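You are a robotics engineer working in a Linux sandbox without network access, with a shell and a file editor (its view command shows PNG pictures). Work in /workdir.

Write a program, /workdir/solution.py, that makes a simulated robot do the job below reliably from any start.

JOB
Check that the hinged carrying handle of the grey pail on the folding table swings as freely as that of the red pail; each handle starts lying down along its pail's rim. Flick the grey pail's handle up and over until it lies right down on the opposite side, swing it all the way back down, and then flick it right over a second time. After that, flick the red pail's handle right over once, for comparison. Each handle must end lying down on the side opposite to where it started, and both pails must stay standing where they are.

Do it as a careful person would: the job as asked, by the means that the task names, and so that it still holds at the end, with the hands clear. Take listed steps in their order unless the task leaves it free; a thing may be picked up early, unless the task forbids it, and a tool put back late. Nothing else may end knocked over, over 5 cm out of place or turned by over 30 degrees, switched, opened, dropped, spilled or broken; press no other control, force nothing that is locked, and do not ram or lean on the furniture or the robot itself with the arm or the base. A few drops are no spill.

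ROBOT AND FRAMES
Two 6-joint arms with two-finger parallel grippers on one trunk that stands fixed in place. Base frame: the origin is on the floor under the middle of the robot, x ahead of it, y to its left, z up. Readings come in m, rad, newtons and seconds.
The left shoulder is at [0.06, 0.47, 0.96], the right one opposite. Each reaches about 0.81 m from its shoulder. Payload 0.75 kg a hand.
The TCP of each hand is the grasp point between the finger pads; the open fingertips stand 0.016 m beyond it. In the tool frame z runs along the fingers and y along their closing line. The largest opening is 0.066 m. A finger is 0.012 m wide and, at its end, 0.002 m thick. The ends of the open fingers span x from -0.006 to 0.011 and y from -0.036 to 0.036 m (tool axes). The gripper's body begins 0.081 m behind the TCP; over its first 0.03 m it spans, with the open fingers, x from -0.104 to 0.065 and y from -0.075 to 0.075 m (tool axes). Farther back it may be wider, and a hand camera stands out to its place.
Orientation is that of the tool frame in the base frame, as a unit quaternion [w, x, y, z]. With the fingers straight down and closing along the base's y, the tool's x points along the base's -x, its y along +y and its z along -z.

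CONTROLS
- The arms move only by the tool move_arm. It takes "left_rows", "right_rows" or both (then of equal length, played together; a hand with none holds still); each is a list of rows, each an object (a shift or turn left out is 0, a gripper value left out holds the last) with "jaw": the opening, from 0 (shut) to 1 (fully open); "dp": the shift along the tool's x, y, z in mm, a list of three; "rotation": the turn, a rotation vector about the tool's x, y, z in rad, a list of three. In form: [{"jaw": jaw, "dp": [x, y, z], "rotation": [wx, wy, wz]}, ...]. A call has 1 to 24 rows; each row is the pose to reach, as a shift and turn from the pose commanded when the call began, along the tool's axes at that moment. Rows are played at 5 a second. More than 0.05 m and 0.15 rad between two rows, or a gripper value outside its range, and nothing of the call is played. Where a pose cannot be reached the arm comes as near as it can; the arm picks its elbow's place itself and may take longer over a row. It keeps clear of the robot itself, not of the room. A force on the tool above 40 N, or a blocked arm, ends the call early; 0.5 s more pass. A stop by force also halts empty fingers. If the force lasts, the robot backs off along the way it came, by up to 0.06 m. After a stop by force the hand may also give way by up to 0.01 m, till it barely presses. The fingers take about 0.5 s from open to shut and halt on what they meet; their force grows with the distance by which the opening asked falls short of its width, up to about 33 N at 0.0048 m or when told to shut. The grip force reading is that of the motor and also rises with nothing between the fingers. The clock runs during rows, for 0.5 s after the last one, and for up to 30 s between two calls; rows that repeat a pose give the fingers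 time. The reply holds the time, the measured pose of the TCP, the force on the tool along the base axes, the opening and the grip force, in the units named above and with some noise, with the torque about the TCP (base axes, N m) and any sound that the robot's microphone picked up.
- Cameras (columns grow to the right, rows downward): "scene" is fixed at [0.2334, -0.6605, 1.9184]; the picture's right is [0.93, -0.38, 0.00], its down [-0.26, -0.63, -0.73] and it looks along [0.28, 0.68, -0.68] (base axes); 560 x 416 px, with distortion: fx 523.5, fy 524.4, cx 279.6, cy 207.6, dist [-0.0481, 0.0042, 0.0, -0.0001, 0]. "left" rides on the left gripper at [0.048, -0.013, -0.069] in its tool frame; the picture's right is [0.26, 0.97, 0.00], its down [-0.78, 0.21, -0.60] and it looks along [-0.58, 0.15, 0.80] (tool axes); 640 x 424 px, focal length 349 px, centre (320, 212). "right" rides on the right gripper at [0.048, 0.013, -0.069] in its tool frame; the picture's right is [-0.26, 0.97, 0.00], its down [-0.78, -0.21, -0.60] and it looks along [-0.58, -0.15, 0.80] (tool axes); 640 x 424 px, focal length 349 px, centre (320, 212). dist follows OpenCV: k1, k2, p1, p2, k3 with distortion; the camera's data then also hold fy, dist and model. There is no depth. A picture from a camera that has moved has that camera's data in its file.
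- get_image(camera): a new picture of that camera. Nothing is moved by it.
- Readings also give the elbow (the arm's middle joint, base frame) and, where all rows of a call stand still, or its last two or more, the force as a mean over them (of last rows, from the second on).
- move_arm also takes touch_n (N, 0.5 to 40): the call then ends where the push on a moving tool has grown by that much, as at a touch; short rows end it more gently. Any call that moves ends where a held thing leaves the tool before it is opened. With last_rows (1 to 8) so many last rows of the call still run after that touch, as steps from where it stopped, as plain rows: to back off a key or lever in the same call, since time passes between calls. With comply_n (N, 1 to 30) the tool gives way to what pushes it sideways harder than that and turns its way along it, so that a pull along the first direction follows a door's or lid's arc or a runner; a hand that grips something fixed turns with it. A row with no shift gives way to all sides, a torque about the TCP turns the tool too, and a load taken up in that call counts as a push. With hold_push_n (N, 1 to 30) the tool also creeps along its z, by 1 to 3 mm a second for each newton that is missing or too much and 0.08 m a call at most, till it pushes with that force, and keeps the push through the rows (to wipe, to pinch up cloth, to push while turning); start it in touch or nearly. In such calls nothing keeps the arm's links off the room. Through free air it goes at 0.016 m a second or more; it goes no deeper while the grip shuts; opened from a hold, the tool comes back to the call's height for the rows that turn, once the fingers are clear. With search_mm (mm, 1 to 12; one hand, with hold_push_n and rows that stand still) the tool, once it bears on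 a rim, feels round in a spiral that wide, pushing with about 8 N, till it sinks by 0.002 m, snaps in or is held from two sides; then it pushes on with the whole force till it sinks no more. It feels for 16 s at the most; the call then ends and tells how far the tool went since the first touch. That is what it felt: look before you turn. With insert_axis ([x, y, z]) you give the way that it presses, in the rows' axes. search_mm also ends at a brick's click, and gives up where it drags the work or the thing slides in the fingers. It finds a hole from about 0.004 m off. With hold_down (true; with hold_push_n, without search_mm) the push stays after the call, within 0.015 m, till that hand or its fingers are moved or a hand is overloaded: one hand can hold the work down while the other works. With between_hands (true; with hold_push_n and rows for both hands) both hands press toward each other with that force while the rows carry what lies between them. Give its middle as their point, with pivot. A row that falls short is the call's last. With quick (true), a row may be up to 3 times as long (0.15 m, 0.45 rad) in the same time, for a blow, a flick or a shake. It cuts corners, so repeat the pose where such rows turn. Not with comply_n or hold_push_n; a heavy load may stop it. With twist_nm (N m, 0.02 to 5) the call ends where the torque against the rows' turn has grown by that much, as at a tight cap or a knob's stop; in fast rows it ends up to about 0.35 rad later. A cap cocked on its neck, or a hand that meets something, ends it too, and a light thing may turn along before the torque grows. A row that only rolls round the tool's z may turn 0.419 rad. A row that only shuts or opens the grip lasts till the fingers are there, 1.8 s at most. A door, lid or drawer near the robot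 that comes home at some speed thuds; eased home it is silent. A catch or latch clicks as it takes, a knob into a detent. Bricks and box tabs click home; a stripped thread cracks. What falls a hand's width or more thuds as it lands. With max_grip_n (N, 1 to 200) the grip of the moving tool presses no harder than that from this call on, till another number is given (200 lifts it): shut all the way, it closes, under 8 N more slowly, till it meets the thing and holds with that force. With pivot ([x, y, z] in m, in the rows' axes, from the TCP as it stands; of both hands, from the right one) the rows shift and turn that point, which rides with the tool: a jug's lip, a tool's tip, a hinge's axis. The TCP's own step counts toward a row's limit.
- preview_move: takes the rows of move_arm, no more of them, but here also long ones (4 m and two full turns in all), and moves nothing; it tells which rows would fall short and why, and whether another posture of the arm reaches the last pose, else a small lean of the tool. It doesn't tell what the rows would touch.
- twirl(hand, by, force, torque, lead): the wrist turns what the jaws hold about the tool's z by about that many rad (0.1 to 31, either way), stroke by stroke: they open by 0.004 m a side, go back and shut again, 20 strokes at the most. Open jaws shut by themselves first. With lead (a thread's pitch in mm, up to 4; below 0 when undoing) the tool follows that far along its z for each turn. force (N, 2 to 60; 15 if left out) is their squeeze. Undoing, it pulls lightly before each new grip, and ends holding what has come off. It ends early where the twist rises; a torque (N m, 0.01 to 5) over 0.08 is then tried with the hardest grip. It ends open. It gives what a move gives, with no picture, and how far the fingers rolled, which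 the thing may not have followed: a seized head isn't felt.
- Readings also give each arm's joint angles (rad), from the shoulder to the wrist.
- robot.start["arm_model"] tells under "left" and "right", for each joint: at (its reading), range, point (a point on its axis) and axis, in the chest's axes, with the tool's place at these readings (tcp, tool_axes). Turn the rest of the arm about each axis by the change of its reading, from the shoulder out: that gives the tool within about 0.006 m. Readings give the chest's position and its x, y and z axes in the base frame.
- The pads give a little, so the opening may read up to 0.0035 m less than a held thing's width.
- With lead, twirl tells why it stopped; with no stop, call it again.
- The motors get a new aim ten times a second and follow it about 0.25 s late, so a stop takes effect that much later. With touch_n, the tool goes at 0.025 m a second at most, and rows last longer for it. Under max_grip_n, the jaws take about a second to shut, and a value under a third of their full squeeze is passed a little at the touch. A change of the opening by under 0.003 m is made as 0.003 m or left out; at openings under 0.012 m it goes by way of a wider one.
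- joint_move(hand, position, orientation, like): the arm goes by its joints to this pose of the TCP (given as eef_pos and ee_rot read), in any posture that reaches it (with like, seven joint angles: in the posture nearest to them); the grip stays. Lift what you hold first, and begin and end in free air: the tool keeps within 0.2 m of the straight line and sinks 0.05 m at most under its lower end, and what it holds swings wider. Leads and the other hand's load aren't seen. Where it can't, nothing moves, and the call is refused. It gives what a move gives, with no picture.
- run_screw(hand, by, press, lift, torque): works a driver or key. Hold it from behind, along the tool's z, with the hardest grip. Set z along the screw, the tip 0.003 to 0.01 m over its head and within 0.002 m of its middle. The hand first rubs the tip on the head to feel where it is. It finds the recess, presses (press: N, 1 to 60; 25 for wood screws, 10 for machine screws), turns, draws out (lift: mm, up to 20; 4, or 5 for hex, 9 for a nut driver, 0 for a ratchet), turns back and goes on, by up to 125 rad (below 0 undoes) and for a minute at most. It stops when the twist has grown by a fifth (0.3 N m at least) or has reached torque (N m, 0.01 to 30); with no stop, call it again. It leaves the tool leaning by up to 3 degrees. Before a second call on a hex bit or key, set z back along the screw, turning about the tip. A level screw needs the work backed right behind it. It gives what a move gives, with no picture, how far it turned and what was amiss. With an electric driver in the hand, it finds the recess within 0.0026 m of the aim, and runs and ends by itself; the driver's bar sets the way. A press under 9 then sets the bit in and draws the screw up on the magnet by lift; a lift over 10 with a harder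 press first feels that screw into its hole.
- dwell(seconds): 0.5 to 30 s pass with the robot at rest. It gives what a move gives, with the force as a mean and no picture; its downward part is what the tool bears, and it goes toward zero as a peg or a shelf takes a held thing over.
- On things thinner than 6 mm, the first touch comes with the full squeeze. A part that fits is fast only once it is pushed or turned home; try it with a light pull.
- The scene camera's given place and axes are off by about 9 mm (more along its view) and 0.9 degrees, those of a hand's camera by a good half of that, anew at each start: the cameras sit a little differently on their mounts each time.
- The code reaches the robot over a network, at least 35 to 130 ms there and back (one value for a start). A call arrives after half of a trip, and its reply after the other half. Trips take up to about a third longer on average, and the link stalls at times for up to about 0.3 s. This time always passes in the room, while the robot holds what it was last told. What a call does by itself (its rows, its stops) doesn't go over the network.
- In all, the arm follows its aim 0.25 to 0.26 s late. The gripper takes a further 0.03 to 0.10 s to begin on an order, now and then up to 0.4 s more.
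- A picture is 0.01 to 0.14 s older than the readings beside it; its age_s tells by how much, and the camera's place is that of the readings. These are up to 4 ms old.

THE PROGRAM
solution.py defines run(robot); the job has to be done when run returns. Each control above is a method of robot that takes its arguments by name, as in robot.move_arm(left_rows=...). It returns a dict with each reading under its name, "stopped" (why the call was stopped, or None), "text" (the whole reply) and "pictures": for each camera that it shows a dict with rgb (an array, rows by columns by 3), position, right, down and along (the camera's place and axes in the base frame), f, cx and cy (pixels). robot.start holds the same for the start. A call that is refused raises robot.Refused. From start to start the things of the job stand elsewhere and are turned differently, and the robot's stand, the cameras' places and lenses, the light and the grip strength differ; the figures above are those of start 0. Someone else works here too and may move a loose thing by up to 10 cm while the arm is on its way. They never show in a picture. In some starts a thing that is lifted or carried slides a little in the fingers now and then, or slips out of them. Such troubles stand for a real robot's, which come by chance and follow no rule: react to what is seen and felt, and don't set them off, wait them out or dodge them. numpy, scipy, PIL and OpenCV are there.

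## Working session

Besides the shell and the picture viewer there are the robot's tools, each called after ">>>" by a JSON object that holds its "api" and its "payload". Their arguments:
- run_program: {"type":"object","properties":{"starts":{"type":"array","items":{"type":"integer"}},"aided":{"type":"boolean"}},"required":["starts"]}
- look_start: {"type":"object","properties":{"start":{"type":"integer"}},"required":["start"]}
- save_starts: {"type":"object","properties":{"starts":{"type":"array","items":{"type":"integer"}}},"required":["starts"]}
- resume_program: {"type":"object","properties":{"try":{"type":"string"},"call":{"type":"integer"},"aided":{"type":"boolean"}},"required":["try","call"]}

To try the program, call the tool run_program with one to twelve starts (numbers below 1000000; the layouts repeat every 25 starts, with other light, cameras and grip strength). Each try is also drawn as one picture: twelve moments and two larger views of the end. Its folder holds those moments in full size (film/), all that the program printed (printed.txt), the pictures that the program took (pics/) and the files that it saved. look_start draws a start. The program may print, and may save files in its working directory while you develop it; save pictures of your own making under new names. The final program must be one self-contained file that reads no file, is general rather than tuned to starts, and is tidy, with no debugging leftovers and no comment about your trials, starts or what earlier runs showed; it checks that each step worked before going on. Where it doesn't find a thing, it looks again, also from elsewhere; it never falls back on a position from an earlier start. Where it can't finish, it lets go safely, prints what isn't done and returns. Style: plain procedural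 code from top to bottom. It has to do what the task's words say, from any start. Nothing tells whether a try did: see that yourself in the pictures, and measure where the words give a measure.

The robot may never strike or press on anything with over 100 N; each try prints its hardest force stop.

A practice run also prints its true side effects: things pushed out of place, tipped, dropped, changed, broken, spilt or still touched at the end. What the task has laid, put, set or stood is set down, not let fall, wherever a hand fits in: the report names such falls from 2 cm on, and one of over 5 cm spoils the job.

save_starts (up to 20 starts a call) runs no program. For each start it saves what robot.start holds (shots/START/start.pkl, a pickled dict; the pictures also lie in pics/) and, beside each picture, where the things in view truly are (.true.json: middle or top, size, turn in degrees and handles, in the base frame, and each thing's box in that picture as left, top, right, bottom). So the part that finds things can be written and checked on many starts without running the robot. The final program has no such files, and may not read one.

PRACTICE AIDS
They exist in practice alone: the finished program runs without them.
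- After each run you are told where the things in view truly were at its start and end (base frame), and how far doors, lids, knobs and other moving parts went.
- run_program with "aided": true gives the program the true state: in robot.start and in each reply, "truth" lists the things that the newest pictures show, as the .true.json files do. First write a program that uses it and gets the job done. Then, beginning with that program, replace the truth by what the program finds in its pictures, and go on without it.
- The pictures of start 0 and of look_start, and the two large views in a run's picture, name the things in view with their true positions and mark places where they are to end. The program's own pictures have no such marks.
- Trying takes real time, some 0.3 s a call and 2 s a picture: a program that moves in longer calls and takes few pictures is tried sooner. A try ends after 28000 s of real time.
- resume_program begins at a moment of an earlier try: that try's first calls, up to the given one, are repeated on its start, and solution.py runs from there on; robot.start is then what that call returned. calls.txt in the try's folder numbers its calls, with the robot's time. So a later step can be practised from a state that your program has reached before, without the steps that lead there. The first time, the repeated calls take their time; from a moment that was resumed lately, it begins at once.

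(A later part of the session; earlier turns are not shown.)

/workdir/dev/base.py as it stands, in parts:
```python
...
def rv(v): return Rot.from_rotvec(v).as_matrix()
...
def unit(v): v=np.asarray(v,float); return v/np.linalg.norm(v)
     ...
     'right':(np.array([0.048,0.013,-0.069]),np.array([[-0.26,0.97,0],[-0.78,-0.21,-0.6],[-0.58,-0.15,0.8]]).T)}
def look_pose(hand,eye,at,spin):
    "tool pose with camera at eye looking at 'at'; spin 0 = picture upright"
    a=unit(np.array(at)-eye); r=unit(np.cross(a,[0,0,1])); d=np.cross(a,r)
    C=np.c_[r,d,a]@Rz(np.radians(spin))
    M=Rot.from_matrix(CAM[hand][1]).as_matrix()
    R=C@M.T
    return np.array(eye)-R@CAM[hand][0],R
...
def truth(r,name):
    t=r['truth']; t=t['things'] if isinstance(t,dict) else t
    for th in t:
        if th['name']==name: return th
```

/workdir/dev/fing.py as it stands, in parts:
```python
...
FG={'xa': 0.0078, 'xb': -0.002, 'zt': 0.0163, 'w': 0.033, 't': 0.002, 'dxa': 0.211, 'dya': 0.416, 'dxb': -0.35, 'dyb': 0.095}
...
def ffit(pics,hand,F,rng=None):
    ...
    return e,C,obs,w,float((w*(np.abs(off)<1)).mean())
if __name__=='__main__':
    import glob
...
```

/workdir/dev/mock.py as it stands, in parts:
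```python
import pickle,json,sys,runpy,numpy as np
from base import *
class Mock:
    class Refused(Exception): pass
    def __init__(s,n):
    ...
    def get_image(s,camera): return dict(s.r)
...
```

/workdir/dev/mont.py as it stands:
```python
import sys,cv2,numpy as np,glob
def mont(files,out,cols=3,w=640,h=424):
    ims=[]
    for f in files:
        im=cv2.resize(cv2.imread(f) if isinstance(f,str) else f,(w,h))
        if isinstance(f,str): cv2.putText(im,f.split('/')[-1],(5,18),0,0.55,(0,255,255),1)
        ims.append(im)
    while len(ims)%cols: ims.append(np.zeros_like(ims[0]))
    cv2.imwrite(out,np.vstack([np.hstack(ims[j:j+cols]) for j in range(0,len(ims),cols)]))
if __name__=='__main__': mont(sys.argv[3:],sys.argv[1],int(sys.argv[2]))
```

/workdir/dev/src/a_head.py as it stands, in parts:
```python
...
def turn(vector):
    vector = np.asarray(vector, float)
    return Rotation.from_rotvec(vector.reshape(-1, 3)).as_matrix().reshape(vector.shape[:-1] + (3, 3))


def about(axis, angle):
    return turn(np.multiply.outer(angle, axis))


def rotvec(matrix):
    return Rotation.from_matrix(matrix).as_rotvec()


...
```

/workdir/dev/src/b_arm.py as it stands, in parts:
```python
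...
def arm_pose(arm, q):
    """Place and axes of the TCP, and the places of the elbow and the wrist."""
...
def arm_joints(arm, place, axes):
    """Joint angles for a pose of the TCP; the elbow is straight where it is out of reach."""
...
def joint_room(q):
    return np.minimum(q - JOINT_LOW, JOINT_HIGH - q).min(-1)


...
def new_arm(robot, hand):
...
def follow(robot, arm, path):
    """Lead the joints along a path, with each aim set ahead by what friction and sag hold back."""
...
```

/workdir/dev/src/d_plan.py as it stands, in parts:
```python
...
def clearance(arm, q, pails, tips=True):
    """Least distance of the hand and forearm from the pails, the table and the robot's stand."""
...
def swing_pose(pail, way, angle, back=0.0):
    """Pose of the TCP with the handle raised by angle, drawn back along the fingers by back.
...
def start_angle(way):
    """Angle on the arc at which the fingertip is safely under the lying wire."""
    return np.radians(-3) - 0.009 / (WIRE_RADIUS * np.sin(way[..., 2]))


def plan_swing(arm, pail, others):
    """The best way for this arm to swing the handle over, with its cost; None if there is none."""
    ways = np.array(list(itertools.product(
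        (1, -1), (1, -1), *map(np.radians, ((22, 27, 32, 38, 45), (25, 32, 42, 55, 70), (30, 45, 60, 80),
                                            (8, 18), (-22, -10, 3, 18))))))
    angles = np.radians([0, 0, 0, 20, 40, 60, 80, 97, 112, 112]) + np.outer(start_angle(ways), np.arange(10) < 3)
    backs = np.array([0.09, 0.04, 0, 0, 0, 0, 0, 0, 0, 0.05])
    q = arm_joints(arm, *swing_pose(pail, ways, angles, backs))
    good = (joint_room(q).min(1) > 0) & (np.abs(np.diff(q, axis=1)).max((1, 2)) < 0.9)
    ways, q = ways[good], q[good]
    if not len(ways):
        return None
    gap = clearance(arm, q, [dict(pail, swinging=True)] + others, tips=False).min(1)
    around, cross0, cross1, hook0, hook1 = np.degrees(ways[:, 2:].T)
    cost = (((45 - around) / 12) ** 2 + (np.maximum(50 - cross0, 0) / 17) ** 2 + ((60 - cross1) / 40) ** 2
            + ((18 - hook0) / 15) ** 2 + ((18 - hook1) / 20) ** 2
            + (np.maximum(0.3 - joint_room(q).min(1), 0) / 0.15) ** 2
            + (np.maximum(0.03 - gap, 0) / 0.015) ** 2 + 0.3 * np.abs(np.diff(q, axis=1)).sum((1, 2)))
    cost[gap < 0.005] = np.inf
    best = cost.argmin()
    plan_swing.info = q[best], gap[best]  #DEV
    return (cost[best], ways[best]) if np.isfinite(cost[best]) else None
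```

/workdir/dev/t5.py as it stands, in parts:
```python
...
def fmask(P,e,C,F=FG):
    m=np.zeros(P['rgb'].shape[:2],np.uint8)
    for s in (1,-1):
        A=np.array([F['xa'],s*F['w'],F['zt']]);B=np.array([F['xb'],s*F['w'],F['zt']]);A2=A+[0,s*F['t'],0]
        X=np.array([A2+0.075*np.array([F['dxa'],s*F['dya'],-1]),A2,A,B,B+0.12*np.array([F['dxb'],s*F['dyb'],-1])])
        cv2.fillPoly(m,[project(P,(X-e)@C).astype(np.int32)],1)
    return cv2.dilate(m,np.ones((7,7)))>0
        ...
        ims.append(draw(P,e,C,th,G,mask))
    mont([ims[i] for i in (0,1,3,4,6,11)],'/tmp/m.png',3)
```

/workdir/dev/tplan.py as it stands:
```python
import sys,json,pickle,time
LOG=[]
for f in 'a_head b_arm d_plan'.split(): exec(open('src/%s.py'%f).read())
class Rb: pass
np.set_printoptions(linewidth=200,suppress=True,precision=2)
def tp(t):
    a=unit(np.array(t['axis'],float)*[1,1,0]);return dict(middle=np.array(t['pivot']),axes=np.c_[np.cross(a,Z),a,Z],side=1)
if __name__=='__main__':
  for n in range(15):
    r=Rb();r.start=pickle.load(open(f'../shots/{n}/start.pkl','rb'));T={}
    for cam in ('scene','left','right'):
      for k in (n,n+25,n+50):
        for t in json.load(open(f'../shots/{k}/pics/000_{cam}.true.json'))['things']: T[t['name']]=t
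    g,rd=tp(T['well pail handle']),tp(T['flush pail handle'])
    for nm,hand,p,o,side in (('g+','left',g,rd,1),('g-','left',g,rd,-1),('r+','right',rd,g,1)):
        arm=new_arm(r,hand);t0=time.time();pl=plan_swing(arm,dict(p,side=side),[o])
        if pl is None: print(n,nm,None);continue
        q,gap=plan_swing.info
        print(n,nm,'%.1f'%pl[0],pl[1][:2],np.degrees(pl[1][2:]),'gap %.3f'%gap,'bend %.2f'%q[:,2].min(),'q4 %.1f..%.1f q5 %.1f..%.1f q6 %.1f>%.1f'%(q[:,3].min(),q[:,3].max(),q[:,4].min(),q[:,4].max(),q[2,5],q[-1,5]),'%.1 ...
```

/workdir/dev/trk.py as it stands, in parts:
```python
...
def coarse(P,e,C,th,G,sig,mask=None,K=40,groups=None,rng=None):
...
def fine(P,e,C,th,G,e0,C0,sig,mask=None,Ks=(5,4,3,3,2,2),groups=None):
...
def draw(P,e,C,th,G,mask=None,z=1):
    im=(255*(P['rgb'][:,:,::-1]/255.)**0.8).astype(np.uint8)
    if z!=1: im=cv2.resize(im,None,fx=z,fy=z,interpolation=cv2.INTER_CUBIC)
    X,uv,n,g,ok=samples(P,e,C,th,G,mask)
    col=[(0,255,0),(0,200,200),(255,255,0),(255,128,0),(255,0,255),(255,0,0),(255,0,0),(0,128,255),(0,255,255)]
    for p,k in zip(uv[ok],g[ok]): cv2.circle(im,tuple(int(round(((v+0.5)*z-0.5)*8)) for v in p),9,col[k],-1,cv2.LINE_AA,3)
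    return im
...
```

```bash
cd /workdir/dev; python - <<'E'
import re
s=open('src/d_plan.py').read()
s=s.replace("""((22, 27, 32, 38, 45), (25, 32, 42, 55, 70), (30, 45, 60, 80),
                                            (8, 18), (-22, -10, 3, 18))""","""((18, 22, 27, 32, 38, 45), (25, 32, 42, 55, 70), (30, 45, 60, 80),
                                            (-2, 8, 18), (-34, -22, -10, 3, 18, 32))""")
open('src/d_plan.py','w').write(s)
s=open('tplan.py').read()
s=s.replace("""    for nm,hand,p,o,side in (('g+','left',g,rd,1),('g-','left',g,rd,-1),('r+','right',rd,g,1)):
""","""    for nm,p,o,side in (('g+',g,rd,1),('g-',g,rd,-1),('r+',rd,g,1)):
        pls={h:plan_swing(new_arm(r,h),dict(p,side=side),[o]) for h in ('left','right')};cs={h:round(float(v[0]),1) if v else 99 for h,v in pls.items()};hand=min(cs,key=cs.get);nm+=' %s %s'%(hand[0],list(cs.values()))
""").replace("'%.1f'%pl[0],","").replace(",'%.1fs'%(time.time()-t0)","")
open('tplan.py','w').write(s)
E
python tplan.py | awk '$1==2||$1==3||$1==5||$1==6||$1==7||$1==10||$1==11||$1==12||$1==13||$1==14'
```

```text
2 g+ r [99, 4.5] [-1. -1.] [38. 55. 45. 18.  3.] gap 0.012 bend 0.99 q4 -2.5..-1.9 q5 0.6..1.1 q6 1.4>-1.4
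2 g- r [99, 4.6] [-1.  1.] [32. 42. 60. 18. 18.] gap 0.010 bend 1.03 q4 -2.6..-1.5 q5 0.6..1.0 q6 -2.5>-1.2
2 r+ r [11.2, 4.8] [ 1. -1.] [32. 42. 60. 18. 18.] gap 0.009 bend 1.22 q4 -1.9..-1.4 q5 1.3..1.9 q6 0.1>2.0
3 g+ l [3.1, 99] [ 1. -1.] [38. 42. 60.  8. 18.] gap 0.017 bend 0.77 q4 -1.7..-1.4 q5 1.3..1.8 q6 -0.0>1.8
3 g- l [3.1, 99] [ 1. -1.] [38. 55. 60. 18. 18.] gap 0.016 bend 0.88 q4 -1.9..-1.3 q5 1.2..1.8 q6 1.0>-1.8
3 r+ r [99, 10.6] [-1.  1.] [ 18.  42.  60.   8. -10.] gap 0.020 bend 0.40 q4 1.5..1.9 q5 1.4..2.0 q6 0.4>-2.0
5 g+ l [6.5, 99] [ 1. -1.] [ 32.  42.  60.   8. -10.] gap 0.018 bend 0.45 q4 -1.7..-1.5 q5 1.6..1.9 q6 -0.3>2.2
5 g- l [5.5, 99] [ 1. -1.] [38. 70. 60.  8. 32.] gap 0.010 bend 0.61 q4 -1.7..-1.3 q5 1.5..1.9 q6 0.7>-1.8
5 r+ r [99, 2.4] [-1.  1.] [38. 55. 60. 18. 18.] gap 0.018 bend 0.85 q4 1.4..1.9 q5 1.5..1.7 q6 -0.0>-1.9
6 g+ l [9.6, 99] [ 1. -1.] [ 27.  32.  45.   8. -10.] gap 0.012 bend 0.49 q4 -1.9..-1.5 q5 1.3..1.9 q6 -0.3>2.0
6 g- l [8.3, 99] [ 1. -1.] [27. 70. 60.  8. 32.] gap 0.010 bend 0.35 q4 -1.7..-1.5 q5 1.4..2.0 q6 0.4>-1.8
6 r+ r [99, 2.4] [-1.  1.] [38. 55. 60. 18. 18.] gap 0.018 bend 0.69 q4 1.3..1.8 q5 1.6..1.8 q6 0.1>-1.9
7 g+ l [2.1, 99] [ 1. -1.] [45. 70. 80. 18. 18.] gap 0.024 bend 0.84 q4 -1.9..-0.7 q5 1.1..1.8 q6 0.2>1.2
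7 g- l [3.5, 99] [ 1. -1.] [38. 55. 60. 18. 18.] gap 0.016 bend 1.59 q4 -2.4..-1.4 q5 0.6..1.5 q6 1.3>-1.7
7 r+ r [5.6, 4.2] [ 1. -1.] [45. 42. 45. 18. 18.] gap 0.007 bend 0.82 q4 -1.8..-1.5 q5 1.4..1.7 q6 -0.1>1.9
10 g+ l [5.5, 99] [-1.  1.] [38. 32. 60. 18. 18.] gap 0.006 bend 1.44 q4 1.4..2.0 q5 1.1..1.6 q6 -0.2>-1.9
10 g- l [3.2, 99] [-1.  1.] [38. 55. 60. 18. 18.] gap 0.016 bend 1.44 q4 1.4..2.0 q5 1.0..1.8 q6 -1.1>1.7
10 r+ r [99, 5.2] [-1.  1.] [38. 42. 60.  8.  3.] gap 0.017 bend 0.65 q4 1.4..1.7 q5 1.7..2.0 q6 0.1>-2.1
11 g+ l [9.4, 99] [-1.  1.] [32. 25. 80. -2.  3.] gap 0.010 bend 1.31 q4 1.2..1.9 q5 0.8..1.4 q6 -0.3>-1.9
11 g- l [4.4, 99] [-1.  1.] [45. 55. 80. 18. 32.] gap 0.016 bend 0.73 q4 0.7..2.1 q5 0.7..1.7 q6 -1.1>2.2
11 r+ r [99, 2.1] [-1.  1.] [45. 55. 60. 18. 18.] gap 0.018 bend 1.24 q4 1.3..1.8 q5 1.5..1.8 q6 -0.2>-1.8
12 g+ l [3.1, 99] [ 1. -1.] [45. 42. 60.  8. 18.] gap 0.017 bend 0.73 q4 -1.7..-1.2 q5 1.6..1.9 q6 -0.1>1.8
12 g- l [3.1, 99] [ 1. -1.] [45. 55. 60.  8. 18.] gap 0.017 bend 0.87 q4 -1.7..-1.2 q5 1.3..1.8 q6 0.8>-1.9
12 r+ r [99, 11.7] [-1.  1.] [ 27.  42.  80.   8. -10.] gap 0.018 bend 0.26 q4 1.3..1.8 q5 1.8..2.1 q6 0.2>-2.2
13 g+ l [2.5, 99] [ 1. -1.] [38. 55. 60. 18. 18.] gap 0.018 bend 0.69 q4 -1.8..-1.3 q5 1.6..1.8 q6 -0.1>1.9
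13 g- l [3.0, 99] [ 1. -1.] [45. 55. 60. 18. 18.] gap 0.016 bend 0.86 q4 -1.9..-1.2 q5 1.2..1.8 q6 1.1>-1.9
13 r+ l [16.6, 99] [1. 1.] [ 22.  32.  60.  -2. -22.] gap 0.005 bend 0.96 q4 1.5..2.9 q5 0.5..0.8 q6 -0.1>0.8
14 g+ r [7.1, 6.8] [-1. -1.] [32. 70. 45.  8. 18.] gap 0.005 bend 0.48 q4 -2.3..-1.8 q5 0.6..1.0 q6 1.0>-1.3
14 g- l [3.0, 9.2] [-1.  1.] [45. 55. 60. 18. 18.] gap 0.016 bend 0.92 q4 1.2..1.9 q5 1.1..1.8 q6 -1.1>1.9
14 r+ r [99, 5.9] [-1.  1.] [32. 42. 60.  8.  3.] gap 0.018 bend 0.65 q4 1.5..1.7 q5 1.6..2.0 q6 0.2>-2.0
```

```bash
cd /workdir/dev; cat > src/x_exp.py <<'E'

import pickle, types, sys
def truth(r,name):
    t=r['truth']; t=t['things'] if isinstance(t,dict) else t
    for th in t:
        if th['name']==name: return th
def tpail(t,side=1):
    a=unit(np.array(t['axis'],float)*[1,1,0]);return dict(middle=np.array(t['pivot']),axes=np.c_[np.cross(a,Z),a,Z],side=side)
def look_joints(arm,wrist,at):
    best=None
    e0,C0=arm['mount']
    for spin in np.radians(np.arange(0,360,15)):
        eye=wrist
        for it in range(4):
            a=unit(at-eye);r=unit(np.cross(a,Z));R=np.c_[r,np.cross(a,r),a]@about(Z,spin)@C0.T
            p=wrist+HAND*R[:,2];eye=p+R@e0
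        q=arm_joints(arm,p,R)
        yield q
def transit(robot,arm,q,pails):
    def ok(a,b): return clearance(arm,np.linspace(a,b,25)[2:-2],pails).min()>0.015
    up=lambda q:q-np.array([0,0.45,0,0,0,0])
    for via in ([],[up(arm['q'])],[up(q)],[up(arm['q']),up(q)]):
        path=[arm['q']]+via+[q]
        if all(ok(a,b) for a,b in zip(path,path[1:])): return follow(robot,arm,path[1:])
    print('NO PATH');return False
def run(robot):
    try: run1(robot)
    finally: pickle.dump(LOG,open('log.pkl','wb'))
def run1(robot):
    arms={h:new_arm(robot,h) for h in ('left','right')}
    T={}
    def upd(r):
        for t in r['truth']['things'] if isinstance(r['truth'],dict) else r['truth']: T[t['name']]=t
    upd(robot.start)
    for h,a in arms.items():
        P=dict(robot.start['pictures'][h]);e,C,_,_,sc=ffit([P],h,FG);a['mount']=e,C;a['mask']=fmask(P,e,C);print(h,e,sc)
    LOG.append(dict(kind='start',start={k:v for k,v in robot.start.items()},mount={h:a['mount'] for h,a in arms.items()}))
    names={'grey':'well pail handle','red':'flush pail handle'}
    def shot(arm,nm,pail,tag,sig,way=None):
        r=robot.get_image(camera=arm['hand']);upd(r);t=T[names[nm]];P=dict(r['pictures'][arm['hand']])
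        p,R=arm_pose(arm,arm['q'])[:2];em,Cm=arm['mount'];th=np.radians(90-t['now'])
        Fr=pail['axes'];e0=Fr.T@(p+R@em-pail['middle']);C0=Fr.T@R@Cm
        sig=np.r_[[sig[0]]*3,[sig[1]]*3]
        e,C=coarse(P,e0,C0,th,G,sig,arm['mask']);e,C,cov,s=fine(P,e,C,th,G,e0,C0,sig,arm['mask'])
        LOG.append(dict(kind='pic',hand=arm['hand'],name=nm,tag=tag,P=r['pictures'][arm['hand']],q=arm['q'],truth=dict(T),fit=(e,C,s),prior=(e0,C0),way=way))
        if s>0.25:
            pail['axes']=R@Cm@C.T;pail['middle']=p+R@em-pail['axes']@e
        txt=''
        if way is not None:
            Rt=C@Cm.T;pt=e-Rt@em
            Xs=[pt+Rt@[x,-way[1]*FINGER_FACE,FINGER_END] for x in FINGER_CORNERS];H=min((about(Y,th)@x for x in Xs),key=lambda h:np.hypot(*h[:2]))
            txt='rh%.1f n%.1f al%.0f'%(np.hypot(*H[:2])*1e3,H[2]*1e3*pail['side'],np.degrees(np.arctan2(H[0],abs(H[1]))))
        err=[l for l in LOG if 'err' in l][-1]['err']
        print(nm,tag,'now',t['now'],t['pivot'],'yaw%.0f'%np.degrees(np.arctan2(t['axis'][1],t['axis'][0])),'s%.2f'%s,txt,'d',((e-e0)*1e3).round(1),np.degrees(rotvec(C@C0.T)).round(1),'err',(err*1e3).round(1))
    for nm,side in JOBS:
        pail=tpail(T[names[nm]],side);others=[tpail(T[n]) for k,n in names.items() if k!=nm]
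        if T[names[nm]]['now']*side<0: continue
        pls={h:plan_swing(a,pail,others) for h,a in arms.items()};h=min(pls,key=lambda h:pls[h][0] if pls[h] else 99);arm=arms[h];way=pls[h][1]
        print('PLAN',nm,side,h,way[:2],np.degrees(way[2:]))
        for a in arms.values():
            if a is not arm and np.abs(a['q']-a['home']).max()>0.1: transit(robot,a,a['home'],[pail]+others)
        a0=start_angle(way)
        def js(ang,back=0.0): return arm_joints(arm,*swing_pose(pail,way,np.atleast_1d(ang),back))
        q=js(a0,0.09)[0];w=arm_pose(arm,q)[3];w=w+[0,0,0.2];d=w-arm['shoulder'];w=arm['shoulder']+d*min(1,0.57/np.linalg.norm(d))
        c=[k for k in look_joints(arm,w,pail['middle']) if joint_room(k)>0 and clearance(arm,k,[pail]+others)>0.02]
        if c:
            transit(robot,arm,min(c,key=lambda k:np.abs(k-q).sum()),[pail]+others);shot(arm,nm,pail,'aimed',(0.008,0.04))
        transit(robot,arm,js(a0,0.09)[0],[pail]+others);shot(arm,nm,pail,'b90',(0.006,0.02),way)
        for b0,b1 in ((0.09,0.04),(0.04,0.015),(0.015,0.0)):
            follow(robot,arm,js(np.full(4,a0),np.linspace(b0,b1,5)[1:]));shot(arm,nm,pail,'b%d'%(b1*1000),(0.003,0.01),way)
        prev=a0
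        for ang in np.radians([8,30,55,80,112]):
            follow(robot,arm,js(np.linspace(prev,ang,9)[1:]));prev=ang;shot(arm,nm,pail,'a%d'%np.degrees(ang),(0.003,0.01),way)
        follow(robot,arm,js(np.full(3,prev),np.array([0.02,0.04,0.06])));shot(arm,nm,pail,'out',(0.003,0.01),way)
    for a in arms.values(): transit(robot,a,a['home'],[pail]+others)
E
cat > mkexp.py <<'E'
import sys,re
def body(f,stop="if __name__"):
    s=open(f).read().split(stop)[0]
    return '\n'.join(l for l in s.split('\n') if not re.match(r'from (base|trk|fing|mont) import',l))
base=open('base.py').read()
old='import pickle\nRot=Rotation\ndef rv(v): return turn(v)\n'+base[base.index('CAM='):base.index('def look_pose')]+body('trk.py')+'\n'+body('fing.py')+body('t5.py')
src=lambda n:open('src/%s.py'%n).read()
open('../solution.py','w').write(src('a_head')+'LOG=[]\nJOBS=%s\n'%sys.argv[1]+old+src('b_arm')+src('d_plan')+src('x_exp'))
E
python mkexp.py "[('grey',1),('grey',-1),('red',1)]"
python - <<'E'
s=open('mock.py').read()
s=s.replace("['things']\n","['things']+json.load(open(f'/workdir/shots/{n}/pics/000_right.true.json'))['things']\n")
open('mock.py','w').write(s)
E
python mock.py 0 | cut -c1-150 | head -20
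```

```text
left [ 0.05099371 -0.01161588 -0.07562488] 0.7343339920043945
right [ 0.0402473   0.01121951 -0.06113517] 0.7559967041015625
PLAN grey 1 left [ 1. -1.] [45. 70. 80. 18. 18.]
grey aimed now 93.0 [0.515, 0.077, 1.1] yaw147 s0.20  d [ 0.5 -2.9 -5.6] [ 0.1  0.9 -0.1] err [-0.6 -1.6 -3. ]
grey b90 now 93.0 [0.515, 0.077, 1.1] yaw147 s0.16 rh202.7 n-40.7 al37 d [ 0.5 -2.4 -3.7] [-0.  -0.2 -0.1] err [0.9 3.4 2.1]
grey b40 now 93.0 [0.515, 0.077, 1.1] yaw147 s0.18 rh150.9 n-16.8 al39 d [-0.7  0.3  0.3] [ 0.1 -0.   0. ] err [ 2.2 -4.3  6.4]
grey b15 now 93.0 [0.515, 0.077, 1.1] yaw147 s0.19 rh133.2 n-16.9 al43 d [ 0.8 -1.2 -2. ] [ 0.  -0.2 -0. ] err [-0.  -0.3  0.2]
grey b0 now 93.0 [0.515, 0.077, 1.1] yaw147 s0.19 rh116.9 n-7.6 al44 d [-3.  -1.1  2.7] [ 0.   0.2 -0.4] err [-0.1 -0.1  0.1]
grey a8 now 93.0 [0.515, 0.077, 1.1] yaw147 s0.22 rh121.8 n28.1 al43 d [-1.1 -1.4  1.2] [ 0.1 -0.   0. ] err [-4.3  3.1 12. ]
grey a29 now 93.0 [0.515, 0.077, 1.1] yaw147 s0.21 rh111.8 n45.8 al39 d [-0.1  1.5 -0.1] [-0.2  0.   0. ] err [-1.6 -1.9  0.3]
grey a55 now 93.0 [0.515, 0.077, 1.1] yaw147 s0.21 rh91.6 n77.9 al32 d [ 0.1 -0.3  0.8] [-0.1 -0.   0. ] err [-0.1  0.   0.1]
grey a80 now 93.0 [0.515, 0.077, 1.1] yaw147 s0.20 rh72.8 n78.3 al7 d [-0.6  0.1 -1.8] [ 0.2  0.1 -0.1] err [ 1.1 -1.3 -5.7]
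grey a112 now 93.0 [0.515, 0.077, 1.1] yaw147 s0.23 rh82.5 n76.8 al-26 d [ 0.4  0.7 -0.9] [ 0.2 -0.3  0.1] err [ 0.2  0.3 -0.4]
grey out now 93.0 [0.515, 0.077, 1.1] yaw147 s0.15 rh126.6 n116.7 al-15 d [ 1.1 -0.4  0.4] [-0.  -0.   0.2] err [-1.7  1.9  0.8]
PLAN red 1 right [-1.  1.] [38. 42. 60.  8.  3.]
red aimed now 93.0 [0.55, -0.26, 1.1] yaw90 s0.15  d [ 1.9 -5.4  2.3] [-0.8 -0.8 -0.8] err [-1.1 -3.   3.7]
red b90 now 93.0 [0.55, -0.26, 1.1] yaw90 s0.14 rh186.6 n-25.2 al18 d [-0.6  0.9 -2.4] [-0.2  0.5  0.2] err [ 2.   5.  -5.2]
red b40 now 93.0 [0.55, -0.26, 1.1] yaw90 s0.11 rh146.5 n-0.2 al25 d [-0.4  0.5 -0.1] [-0.1  0.1  0.1] err [-4.3  1.2 14.6]
red b15 now 93.0 [0.55, -0.26, 1.1] yaw90 s0.13 rh130.9 n-12.1 al33 d [-0.3 -0.5 -0.6] [0.2 0.  0.1] err [-0.   0.   0.4]
red b0 now 93.0 [0.55, -0.26, 1.1] yaw90 s0.12 rh120.4 n-11.5 al38 d [ 0.9  1.  -0.4] [-0.1 -0.  -0. ] err [ 0. -0.  0.]Traceback (most recent call last):
  File "/workdir/dev/mock.py", line 22, in <module>
    import os;os.chdir('/tmp');runpy.run_path('/workdir/solution.py')['run'](Mock(int(sys.argv[1])))
                               ~~~~~~~~~~~~~~~~~~~~~~~~~~~~~~~~~~~~~~~~~~~~~^^^^^^^^^^^^^^^^^^^^^^^^
  File "/workdir/solution.py", line 462, in run
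    try: run1(robot)
         ~~~~^^^^^^^
  File "/workdir/solution.py", line 509, in run1
    follow(robot,arm,js(np.full(3,prev),np.array([0.02,0.04,0.06])));shot(arm,nm,pail,'out',(0.003,0.01),way)
                                                                     ~~~~^^^^^^^^^^^^^^^^^^^^^^^^^^^^^^^^^^^^
  File "/workdir/solution.py", line 479, in shot
    e,C=coarse(P,e0,C0,th,G,sig,arm['mask']);e,C,cov,s=fine(P,e,C,th,G,e0,C0,sig,arm['mask'])
        ~~~~~~^^^^^^^^^^^^^^^^^^^^^^^^^^^^^^
  File "/workdir/solution.py", line 151, in coarse
    L=edginess(profiles(P,uv,n,K,mask));J=jac(P,e,C,X,n,e)
               ~~~~~~~~^^^^^^^^^^^^^^^
  File "/workdir/solution.py", line 130, in profiles
    I=sum(cv2.remap(logim(P),(xy+(k*t[:,None])).astype(np.float32),None,cv2.INTER_LINEAR,borderMode=cv2.BORDER_REPLICATE) for k in (-3,-1,1,3))/4
      ~~~^^^^^^^^^^^^^^^^^^^^^^^^^^^^^^^^^^^^^^^^^^^^^^^^^^^^^^^^^^^^^^^^^^^^^^^^^^^^^^^^^^^^^^^^^^^^^^^^^^^^^^^^^^^^^^^^^^^^^^^^^^^^^^^^^^^^^^
  File "/workdir/solution.py", line 130, in <genexpr>
    I=sum(cv2.remap(logim(P),(xy+(k*t[:,None])).astype(np.float32),None,cv2.INTER_LINEAR,borderMode=cv2.BORDER_REPLICATE) for k in (-3,-1,1,3))/4
          ~~~~~~~~~^^^^^^^^^^^^^^^^^^^^^^^^^^^^^^^^^^^^^^^^^^^^^^^^^^^^^^^^^^^^^^^^^^^^^^^^^^^^^^^^^^^^^^^^^^^^^^^^^^^^^^
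cv2.error: OpenCV(4.12.0) /io/opencv/modules/imgproc/src/imgwarp.cpp:1703: error: (-215:Assertion failed) !_map1.empty() in function 'remap'
```

```bash
cd /workdir/dev; python - <<'E'
s=open('src/x_exp.py').read()
s=s.replace("        e,C=coarse(P,e0,C0,th,G,sig,arm['mask']);e,C,cov,s=fine(P,e,C,th,G,e0,C0,sig,arm['mask'])\n","        try: e,C=coarse(P,e0,C0,th,G,sig,arm['mask']);e,C,cov,s=fine(P,e,C,th,G,e0,C0,sig,arm['mask'])\n        except Exception: e,C,s=e0,C0,0\n")
s=s.replace("np.radians([8,30,55,80,112])","np.radians([8.01,30.01,55.01,80.01,112.01])")
open('src/x_exp.py','w').write(s)
E
python mkexp.py "[('grey',1),('grey',-1),('red',1)]"; python mock.py 0 | grep -c .
```

```text
26
```

>>> {"api": "run_program", "payload": {"starts": [0], "aided": true}}

```text
start 0: the program ran to its end; ended at 131 s after 74 calls; force stops 0; side effects: well pail tipped; well pail was pushed out of place; picture: runs/014_start0/film.png
truly, at the start (base frame, m): well pail handle middle [0.577, 0.174, 1.094], turned to 93.0 degrees (shut 93.0, open -93.0); flush pail handle middle [0.666, -0.26, 1.094], turned to 93.0 degrees (shut 93.0, open -93.0); flush pail middle [0.55, -0.26, 1.0], turned 90.0 degrees; soap bar drawer middle [0.485, -0.362, 0.776], slid to 0.0 (shut 0.0, open 0.27)
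truly, at the end (base frame, m): well pail handle middle [0.237, 0.515, 0.039], turned to -88.9 degrees (shut 93.0, open -93.0); flush pail handle middle [0.634, -0.306, 1.094], turned to 93.0 degrees (shut 93.0, open -93.0); flush pail middle [0.525, -0.269, 1.0], turned 71.0 degrees; soap bar drawer middle [0.485, -0.362, 0.776], slid to 0.0 (shut 0.0, open 0.27)
truly, parts that move: well pail handle turns from 93 (shut) to -93 (open) degrees: 93 at the start, -93 to 93 on the way, -88.9 at the end; flush pail handle turns from 93 (shut) to -93 (open) degrees: 93 at the start, 13.7 to 93 on the way, 93 at the end; soap bar drawer slides from 0 (shut) to 270 (open) mm: 0 at the start, 0 to 0 on the way, 0 at the end; moth block drawer slides from 0 (shut) to 270 (open) mm: 0 at the start, 0 to 0 on the way, 0 at the end
 yaw151 s0.43 rh156.0 n-22.3 al28 d [0.8 1.  0.6] [0.2 0.2 0.1] err [-2.5  1.8 -2.1]
grey b15 now -93.0 [0.509, 0.077, 1.1] yaw151 s0.42 rh132.8 n-13.6 al33 d [1.2 3.3 1.3] [-0.1 -0.1  0.4] err [ 1.7 -1.  -1.1]
grey b0 now -93.0 [0.509, 0.077, 1.1] yaw151 s0.34 rh125.2 n-9.6 al38 d [-2.   3.7 -0.6] [-0.   0.  -0.3] err [-0.1 -1.4  1.1]
grey a8 now -88.6 [0.512, 0.076, 1.101] yaw151 s0.49 rh115.2 n-0.4 al39 d [ 3.5 -4.4 -1. ] [-0.3 -0.1 -0.3] err [ 0.4 -1.7 -6.9]
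grey a30 now -82.6 [0.509, 0.079, 1.111] yaw148 s0.17 rh114.1 n27.1 al37 d [-0.4 -5.   1.2] [-0.6 -0.3 -0.4] err [-0.6  1.  -2.4]
grey a55 now -81.5 [0.519, 0.078, 1.117] yaw137 s0.16 rh104.0 n49.6 al29 d [ 0.3  0.1 -2.2] [0.3 0.6 0. ] err [ 1.  -0.8  0.6]
grey a80 now -93.0 [0.495, 0.035, 1.116] yaw102 s0.11 rh91.7 n84.0 al7 d [-0.4  1.  -2.1] [ 0.2  0.1 -0. ] err [-3.6  0.9  8.1]
grey a112 now -93.0 [0.493, 0.049, 1.116] yaw88 s0.07 rh94.7 n72.5 al-20 d [-1.7  0.7 -0.9] [ 0.2  0.2 -0.2] err [-0.   2.4  2.4]
grey out now 75.5 [0.396, 0.611, 0.128] yaw-38 s0.13 rh149.2 n-75.7 al14 d [-0.1  0.4 -1.3] [ 0.3 -0.2 -0.1] err [-0.1  0.2 -0.1]
PLAN red 1 right [-1.  1.] [38. 42. 60.  8.  3.]
red aimed now 93.0 [0.55, -0.26, 1.1] yaw90 s0.63  d [-1.2  1.5  1.5] [-0.6  3.9 -1.5] err [-0.4 -2.4  0.4]
red b90 now 93.0 [0.55, -0.26, 1.1] yaw90 s0.62 rh185.1 n-12.5 al22 d [7.4 6.6 3.9] [ 1.2 -0.2  0.1] err [ 4.3  4.  -1. ]
red b40 now 93.0 [0.55, -0.26, 1.1] yaw90 s0.57 rh152.7 n-21.5 al26 d [ 0.1 -0.6  0.5] [-0.3  0.  -0.1] err [ 0.8 -2.  -8. ]
red b15 now 93.0 [0.55, -0.26, 1.1] yaw90 s0.56 rh128.2 n-12.2 al32 d [0.3 0.5 0.2] [-0.  -0.1  0.1] err [-2.3  1.  -0.5]
red b0 now 93.0 [0.55, -0.26, 1.1] yaw90 s0.59 rh120.2 n-9.5 al39 d [1.9 0.5 0. ] [0.1 0.  0.4] err [-0.   0.7  1.3]
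red a8 now 83.3 [0.549, -0.26, 1.1] yaw89 s0.58 rh122.6 n-3.2 al36 d [-1.7  0.  -1.7] [-0.  -0.1  0. ] err [-0.3 -3.6 -1. ]
red a30 now 63.6 [0.547, -0.258, 1.101] yaw89 s0.53 rh118.7 n-1.6 al37 d [ 0.3 -0.7 -3.2] [-0.   0.   0.1] err [-0.6  1.3 -1.5]
red a55 now 40.7 [0.542, -0.262, 1.1] yaw84 s0.44 rh121.4 n3.5 al38 d [ 3.2 -3.8 -0.3] [-0.6 -0.6  0.1] err [-0.3 -0.6  1.6]
red a80 now 28.9 [0.531, -0.263, 1.1] yaw78 s0.31 rh108.5 n22.6 al37 d [-0.6 -0.3 -0.5] [-0.6 -0.3  0.1] err [-1.2  1.3  2.2]
red a112 now 13.7 [0.525, -0.268, 1.1] yaw72 s0.39 rh104.4 n36.1 al34 d [ 2.7  0.  -1.8] [ 0.1 -0.1 -0.3] err [-0.9  0.8  2.6]
red out now 93.0 [0.525, -0.269, 1.1] yaw71 s0.00 rh150.6 n80.9 al-12 d [0. 0. 0.] [0. 0. 0.] err [ 0.2 -1.7  0. ]
```

```bash
cd /workdir/dev; head -17 ../runs/014_start0/printed.txt | cut -c1-170; cat > show.py <<'E'
import sys,pickle,runpy,numpy as np,cv2
from mont import mont
import t5
from t5 import *
log=pickle.load(open('../runs/%s/log.pkl'%sys.argv[1],'rb'));pics=[l for l in log if l['kind']=='pic'];ims=[]
for i in eval(sys.argv[2]):
    l=pics[i];t=l['truth'][{'grey':'well pail handle','red':'flush pail handle'}[l['name']]]
    im=draw(l['P'],*l['fit'][:2],np.radians(90-t['now']),G);cv2.putText(im,'%d %s %s'%(i,l['name'],l['tag']),(5,18),0,0.6,(0,255,255),2);ims.append(im)
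mont(ims,'/tmp/m.png',3)
E
python show.py 014_start0 "[4,8,12,14,15,16,26,29,30]"
```

```text
left [ 0.05099371 -0.01161588 -0.07562488] 0.7343339920043945
right [ 0.0402473   0.01121951 -0.06113517] 0.7559967041015625
PLAN grey 1 left [ 1. -1.] [45. 70. 80. 18. 18.]
grey aimed now 93.0 [0.515, 0.077, 1.1] yaw147 s0.56  d [ 3.   0.7 -1.8] [0.8 0.2 0.3] err [-1.2 -1.1 -0.5]
grey b90 now 93.0 [0.515, 0.077, 1.1] yaw147 s0.45 rh200.3 n-40.0 al34 d [-4.7  1.6 -1. ] [ 0.2  0.8 -1.5] err [1.7 2.4 1.2]
grey b40 now 93.0 [0.515, 0.077, 1.1] yaw147 s0.40 rh154.5 n-19.4 al40 d [0.2 0.3 1. ] [-0.1 -0.1  0.1] err [ 1.  -1.7  2.8]
grey b15 now 93.0 [0.515, 0.077, 1.1] yaw147 s0.40 rh134.0 n-16.4 al43 d [0.4 0.  0.3] [ 0.1 -0.1 -0.1] err [ 0.9  0.2 -1.5]
grey b0 now 93.0 [0.515, 0.077, 1.1] yaw147 s0.40 rh119.8 n-8.3 al45 d [-1.  -2.6  1.3] [ 0.  0. -0.] err [-1.5  1.4  0.8]
grey a8 now 85.7 [0.515, 0.077, 1.1] yaw147 s0.49 rh124.0 n-2.4 al45 d [ 0.4  3.7 -0.3] [-0.2 -0.2  0.2] err [ 3.1  0.6 -5.8]
grey a30 now 61.6 [0.514, 0.076, 1.1] yaw148 s0.50 rh119.6 n-1.1 al46 d [ 2.1 -2.6  0.2] [-0.1  0.   0.5] err [-0.5 -1.2 -1.8]
grey a55 now 35.3 [0.512, 0.077, 1.1] yaw149 s0.49 rh116.4 n0.3 al47 d [ 2.3 -3.2  0.3] [-0.6 -0.1 -0.1] err [-1.  -0.5  0.4]
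grey a80 now 13.1 [0.51, 0.077, 1.1] yaw151 s0.50 rh110.7 n5.3 al45 d [ 2.1 -1.1  0.1] [-0.7 -0.3 -0.9] err [-0.8  0.4 -1.9]
grey a112 now -93.0 [0.509, 0.077, 1.1] yaw151 s0.63 rh79.4 n-81.7 al23 d [-1.2 -0.   0.7] [-0.3  0.1 -0.2] err [-0.2 -0.4 -1.5]
grey out now -93.0 [0.509, 0.077, 1.1] yaw151 s0.74 rh124.3 n-118.1 al11 d [ 0.  -0.6  0. ] [-0.2  0.2 -0. ] err [-2.6  0.2 -0.6]
PLAN grey -1 left [ 1. -1.] [38. 55. 60. 18. 18.]
grey aimed now -93.0 [0.509, 0.077, 1.1] yaw151 s0.56  d [-9.5  5.4 -2.5] [-0.9  1.2 -0.5] err [ 2.   0.2 -0.3]
grey b90 now -93.0 [0.509, 0.077, 1.1] yaw151 s0.44 rh194.1 n-35.5 al21 d [-0.9  1.5 -1.4] [ 0.9 -0.5  0.2] err [5.1 2.8 0.5]
```

View /tmp/m.png

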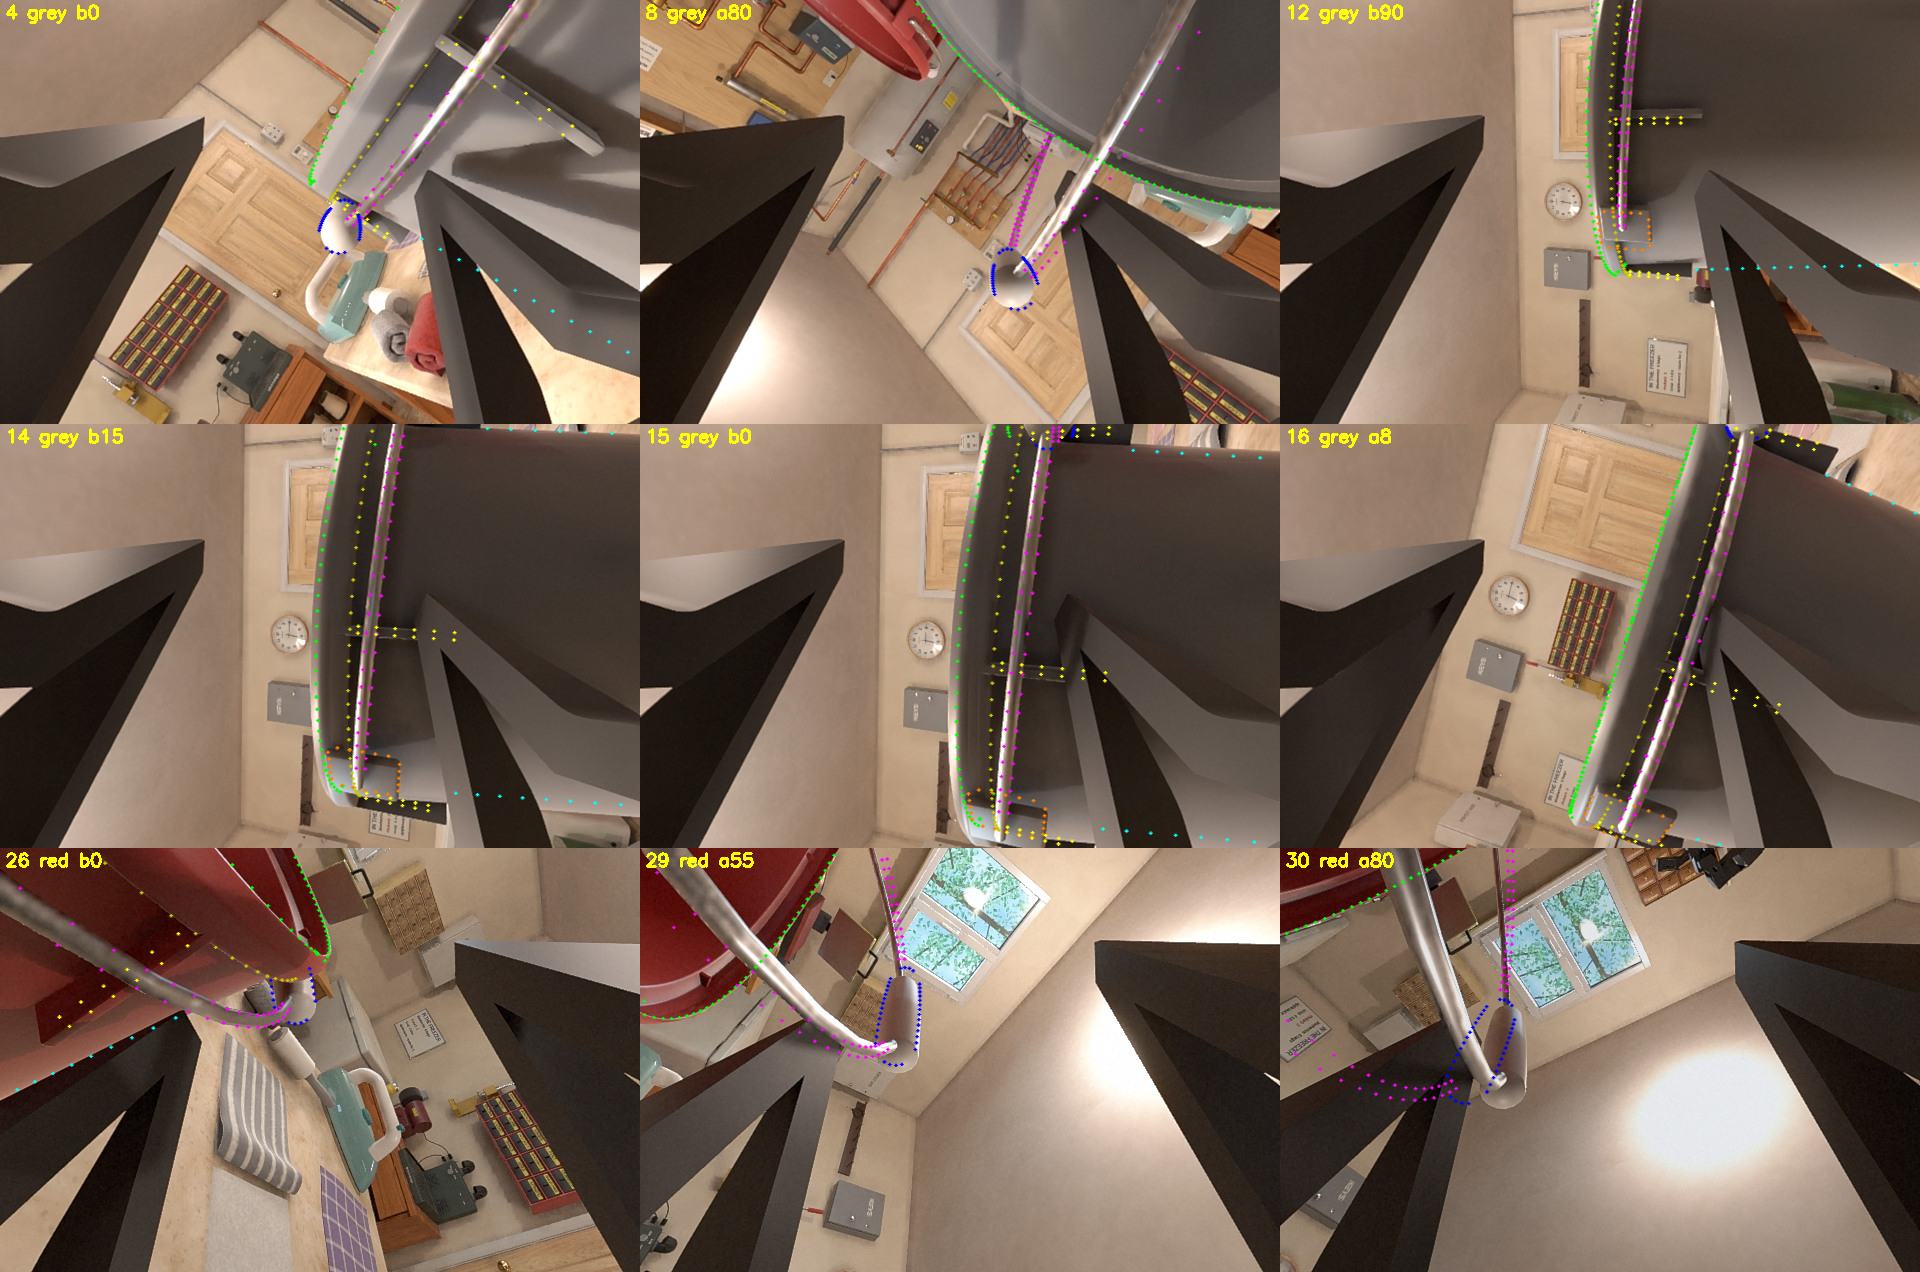

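```bash
cd /workdir/dev; cat > tdrive.py <<'E'
import sys,pickle
LOG=[]
for f in 'a_head b_arm'.split(): exec(open('src/%s.py'%f).read())
np.set_printoptions(linewidth=220,suppress=True,precision=1)
log=pickle.load(open('../runs/%s/log.pkl'%sys.argv[1],'rb'));prev={}
for i,l in enumerate(log):
    if l['kind']!='move' or 'want' not in l: continue
    h=l['hand'];j=np.array(l['reply'][h+'_joint angles'])[[0,1,3,4,5,6]];s=-1 if h=='left' else 1;j=j*[s,1,1,s,1,s]+[0,.1974,-.1974,0,0,0]
    tag=log[i+1]['tag'] if i+1<len(log) and log[i+1]['kind']=='pic' else ''
    mv=l['q']-prev.get(h,l['q']);prev[h]=l['q']
    f=lambda v:' '.join('%4d'%x for x in np.round(v*1e3))
    print(h[0],'%5s'%tag,'mv',f(np.clip(mv,-.999,.999)),'| way',''.join('-0+'[int(w)+1] for w in l['way']),'| q-aim',f(l['q']-l['aim']),'| q-want',f(l['q']-l['want']),'|',f(l['err']))
E
python tdrive.py 014_start0
```

```text
l aimed mv    0    0    0    0    0    0 | way -++--+ | q-aim   -2   -8   -8   12   -1  -10 | q-want   -7   -4    0    8   -6   -8 |   -1   -1    0
l   b90 mv   -3  397  352 -999  199  153 | way -++-++ | q-aim    2   -9   -8    4  -11   -9 | q-want    4   -1   -1   -8   -1    1 |    2    2    1
l   b40 mv -110   26 -150  -87 -146    0 | way -+---- | q-aim   -3  -10    7    1   -7    0 | q-want   -5   -1   -8   -3   -6    5 |    1   -2    3
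l   b15 mv  -44   34  -69  -33  -48   -5 | way -+---- | q-aim   -2   -3    6   -2    1    7 | q-want    0    8   -1   -4    8    7 |    1    0   -2
l    b0 mv  -24    1  -40  -11  -46  -12 | way -+---- | q-aim    2  -12   12    6   -3    2 | q-want    4   -8    6    8   -2   -3 |   -1    1    1
l    a8 mv   39  -87  -80  238 -160   47 | way +--+-+ | q-aim   -5   31    8    4   -6    1 | q-want    4   12   -3    8   -3    2 |    3    1   -6
l   a30 mv  -30 -102 -153  364 -198  -63 | way ---+-- | q-aim    1   32   11   -1   -5    4 | q-want   -3    2    4   -4    1   -2 |   -1   -1   -2
l   a55 mv -136  -68 -185  578 -188 -218 | way ---+-- | q-aim   -1   30   11    4   -5    3 | q-want   -2   -2    0    5    0   -1 |   -1    0    0
l   a80 mv -226   14 -176  782  -43 -428 | way -+-++- | q-aim    1   -5   11    3   -3    3 | q-want    2    1    0   -1   11    0 |   -1    0   -2
l  a112 mv -322  130 -204  863  236 -386 | way -+-++- | q-aim   -1   -1    6    4    6    3 | q-want   -2    4   -4    1    9    1 |    0    0   -1
l   out mv  -47 -136   38   22  103  -19 | way --+++- | q-aim   -8   27    2   13    0   -6 | q-want   -7   -8   13    8   -6   -9 |   -3    0   -1
l aimed mv -349 -176  539  999 -166  999 | way --++-+ | q-aim   -3   31   -2   13   10  -15 | q-want    4    4   -2    1    2   -6 |    2    0    0
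l   b90 mv   43  259  442  691  425  136 | way ++++++ | q-aim    0   -7   -5    1  -13    2 | q-want   12   -7   -4  -11  -15   17 |    5    3    0
l   b40 mv  104   72 -129  106  -80  -35 | way ++-+-- | q-aim   -6  -10   18   -2    6   10 | q-want   -6   -2   12   -4    9    3 |   -3    2   -2
l   b15 mv   56   53 -100   42  -59   -4 | way ++-+-- | q-aim   -2   -1   12    2    9    8 | q-want    3    8   -5    3    4   -1 |    2   -1   -1
l    b0 mv   26   25  -62   17  -53   -3 | way ++-+-+ | q-aim   -4   -4    7   -4   -2    6 | q-want   -2   -2   -6   -5  -10    3 |    0   -1    1
l    a8 mv  -11  -20  -56 -125  -11 -185 | way ------ | q-aim    5   39   14   11    0   -3 | q-want    1   11    6    7   -1  -13 |    0   -2   -7
l   a30 mv  -26  -69  -67 -222  -13 -158 | way +----- | q-aim   -6   41   17    4   10    4 | q-want   -3    2    4   -7   10    5 |   -1    1   -2
l   a55 mv   55  -73  -61 -194 -103 -229 | way +----- | q-aim   -3   41   13    3    0    5 | q-want    3    0   -4   -2  -10    2 |    1   -1    1
l   a80 mv   80  -79  -14 -188 -107 -244 | way +----- | q-aim  -14   32    8    8   20   -1 | q-want  -11   -9   -5    6   19   -6 |   -4    1    8
l  a112 mv  178  -85   55 -249 -283 -301 | way +-+--- | q-aim   -4   22    1   17    2  -12 | q-want    9  -10    7    9  -17  -12 |    0    2    2
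l   out mv -137 -151  105  -76  153   74 | way --+-++ | q-aim    1   24   -1   16   -1  -10 | q-want   -3    2   -1    0    8    5 |    0    0    0
l       mv  990  -23 -451 -999  999 -999 | way +---+- | q-aim   -1   17    8    1   -5    4 | q-want    5   -7   -6  -15   -3   12 |    0   -2    3
r aimed mv    0    0    0    0    0    0 | way -+-+++ | q-aim    0   -3   11   -5   -2   -2 | q-want   -5    1   -5   -1    3    0 |    0   -2    0
r   b90 mv   30  415 -219   94 -316 -623 | way ++-+-- | q-aim   -1   16  -24   -5   -3   25 | q-want    9   19  -35    0  -11   24 |    4    4   -1
r   b40 mv   59  -77  165  -28  -53  -95 | way +-++-- | q-aim   -4   57  -39   -6    4   20 | q-want   -3   14    2    0    7   -5 |    1   -2   -8
r   b15 mv   50  -35   39    8  -48  -10 | way +-++-- | q-aim   -3   46  -18   -5    5   14 | q-want    1  -10   22    0    2   -6 |   -2    1   -1
r    b0 mv   26    2  -15    0  -32    5 | way +-++-+ | q-aim   -2   47  -25   -7    3   14 | q-want    1   -2   -2   -2   -2    3 |    0    1    1
r    a8 mv  -11  -18  -12   44   49 -278 | way -+-++- | q-aim    0    7    4  -11   -6    9 | q-want   -7   -5   11   -4    0   -8 |    0   -4   -1
r   a30 mv    8    6  -94   21   92 -295 | way ---++- | q-aim    2   40   18   -9   -6    3 | q-want    2   -4   15    1    0   -6 |   -1    1   -2
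r   a55 mv   -4 -108   80  -57   85 -435 | way --+-+- | q-aim    1   40   -8   -1   -5   11 | q-want   -1   -1   -5    0    1    8 |    0   -1    2
r   a80 mv    5 -191  276 -111   10 -561 | way --+--- | q-aim    3   30    0    0   -1    3 | q-want    2   -9    8    1   -6   -8 |   -1    1    2
r  a112 mv  -20 -202  318 -123  -78 -699 | way --+--- | q-aim    5   29   -9   -3    3   10 | q-want    2   -2   -9   -3    4    8 |   -1    1    3
r   out mv -136   50  -96   -4  140   16 | way -+--++ | q-aim    1   -6   11   -1   -4   -4 | q-want   -4    2   -1    2    2  -12 |    0   -2    0
l       mv   -2   18    5   15    7   -7 | way -++++- | q-aim    9   -8   -7   -7   -1    9 | q-want    3   11   -1    0    4    5 |    1    1   -2
r       mv  350 -685  267 -999   -3  999 | way +-+--+ | q-aim   -3   11   -5    3    2   -1 | q-want    3  -19    5    4   -2    2 |   -4    2    3
```

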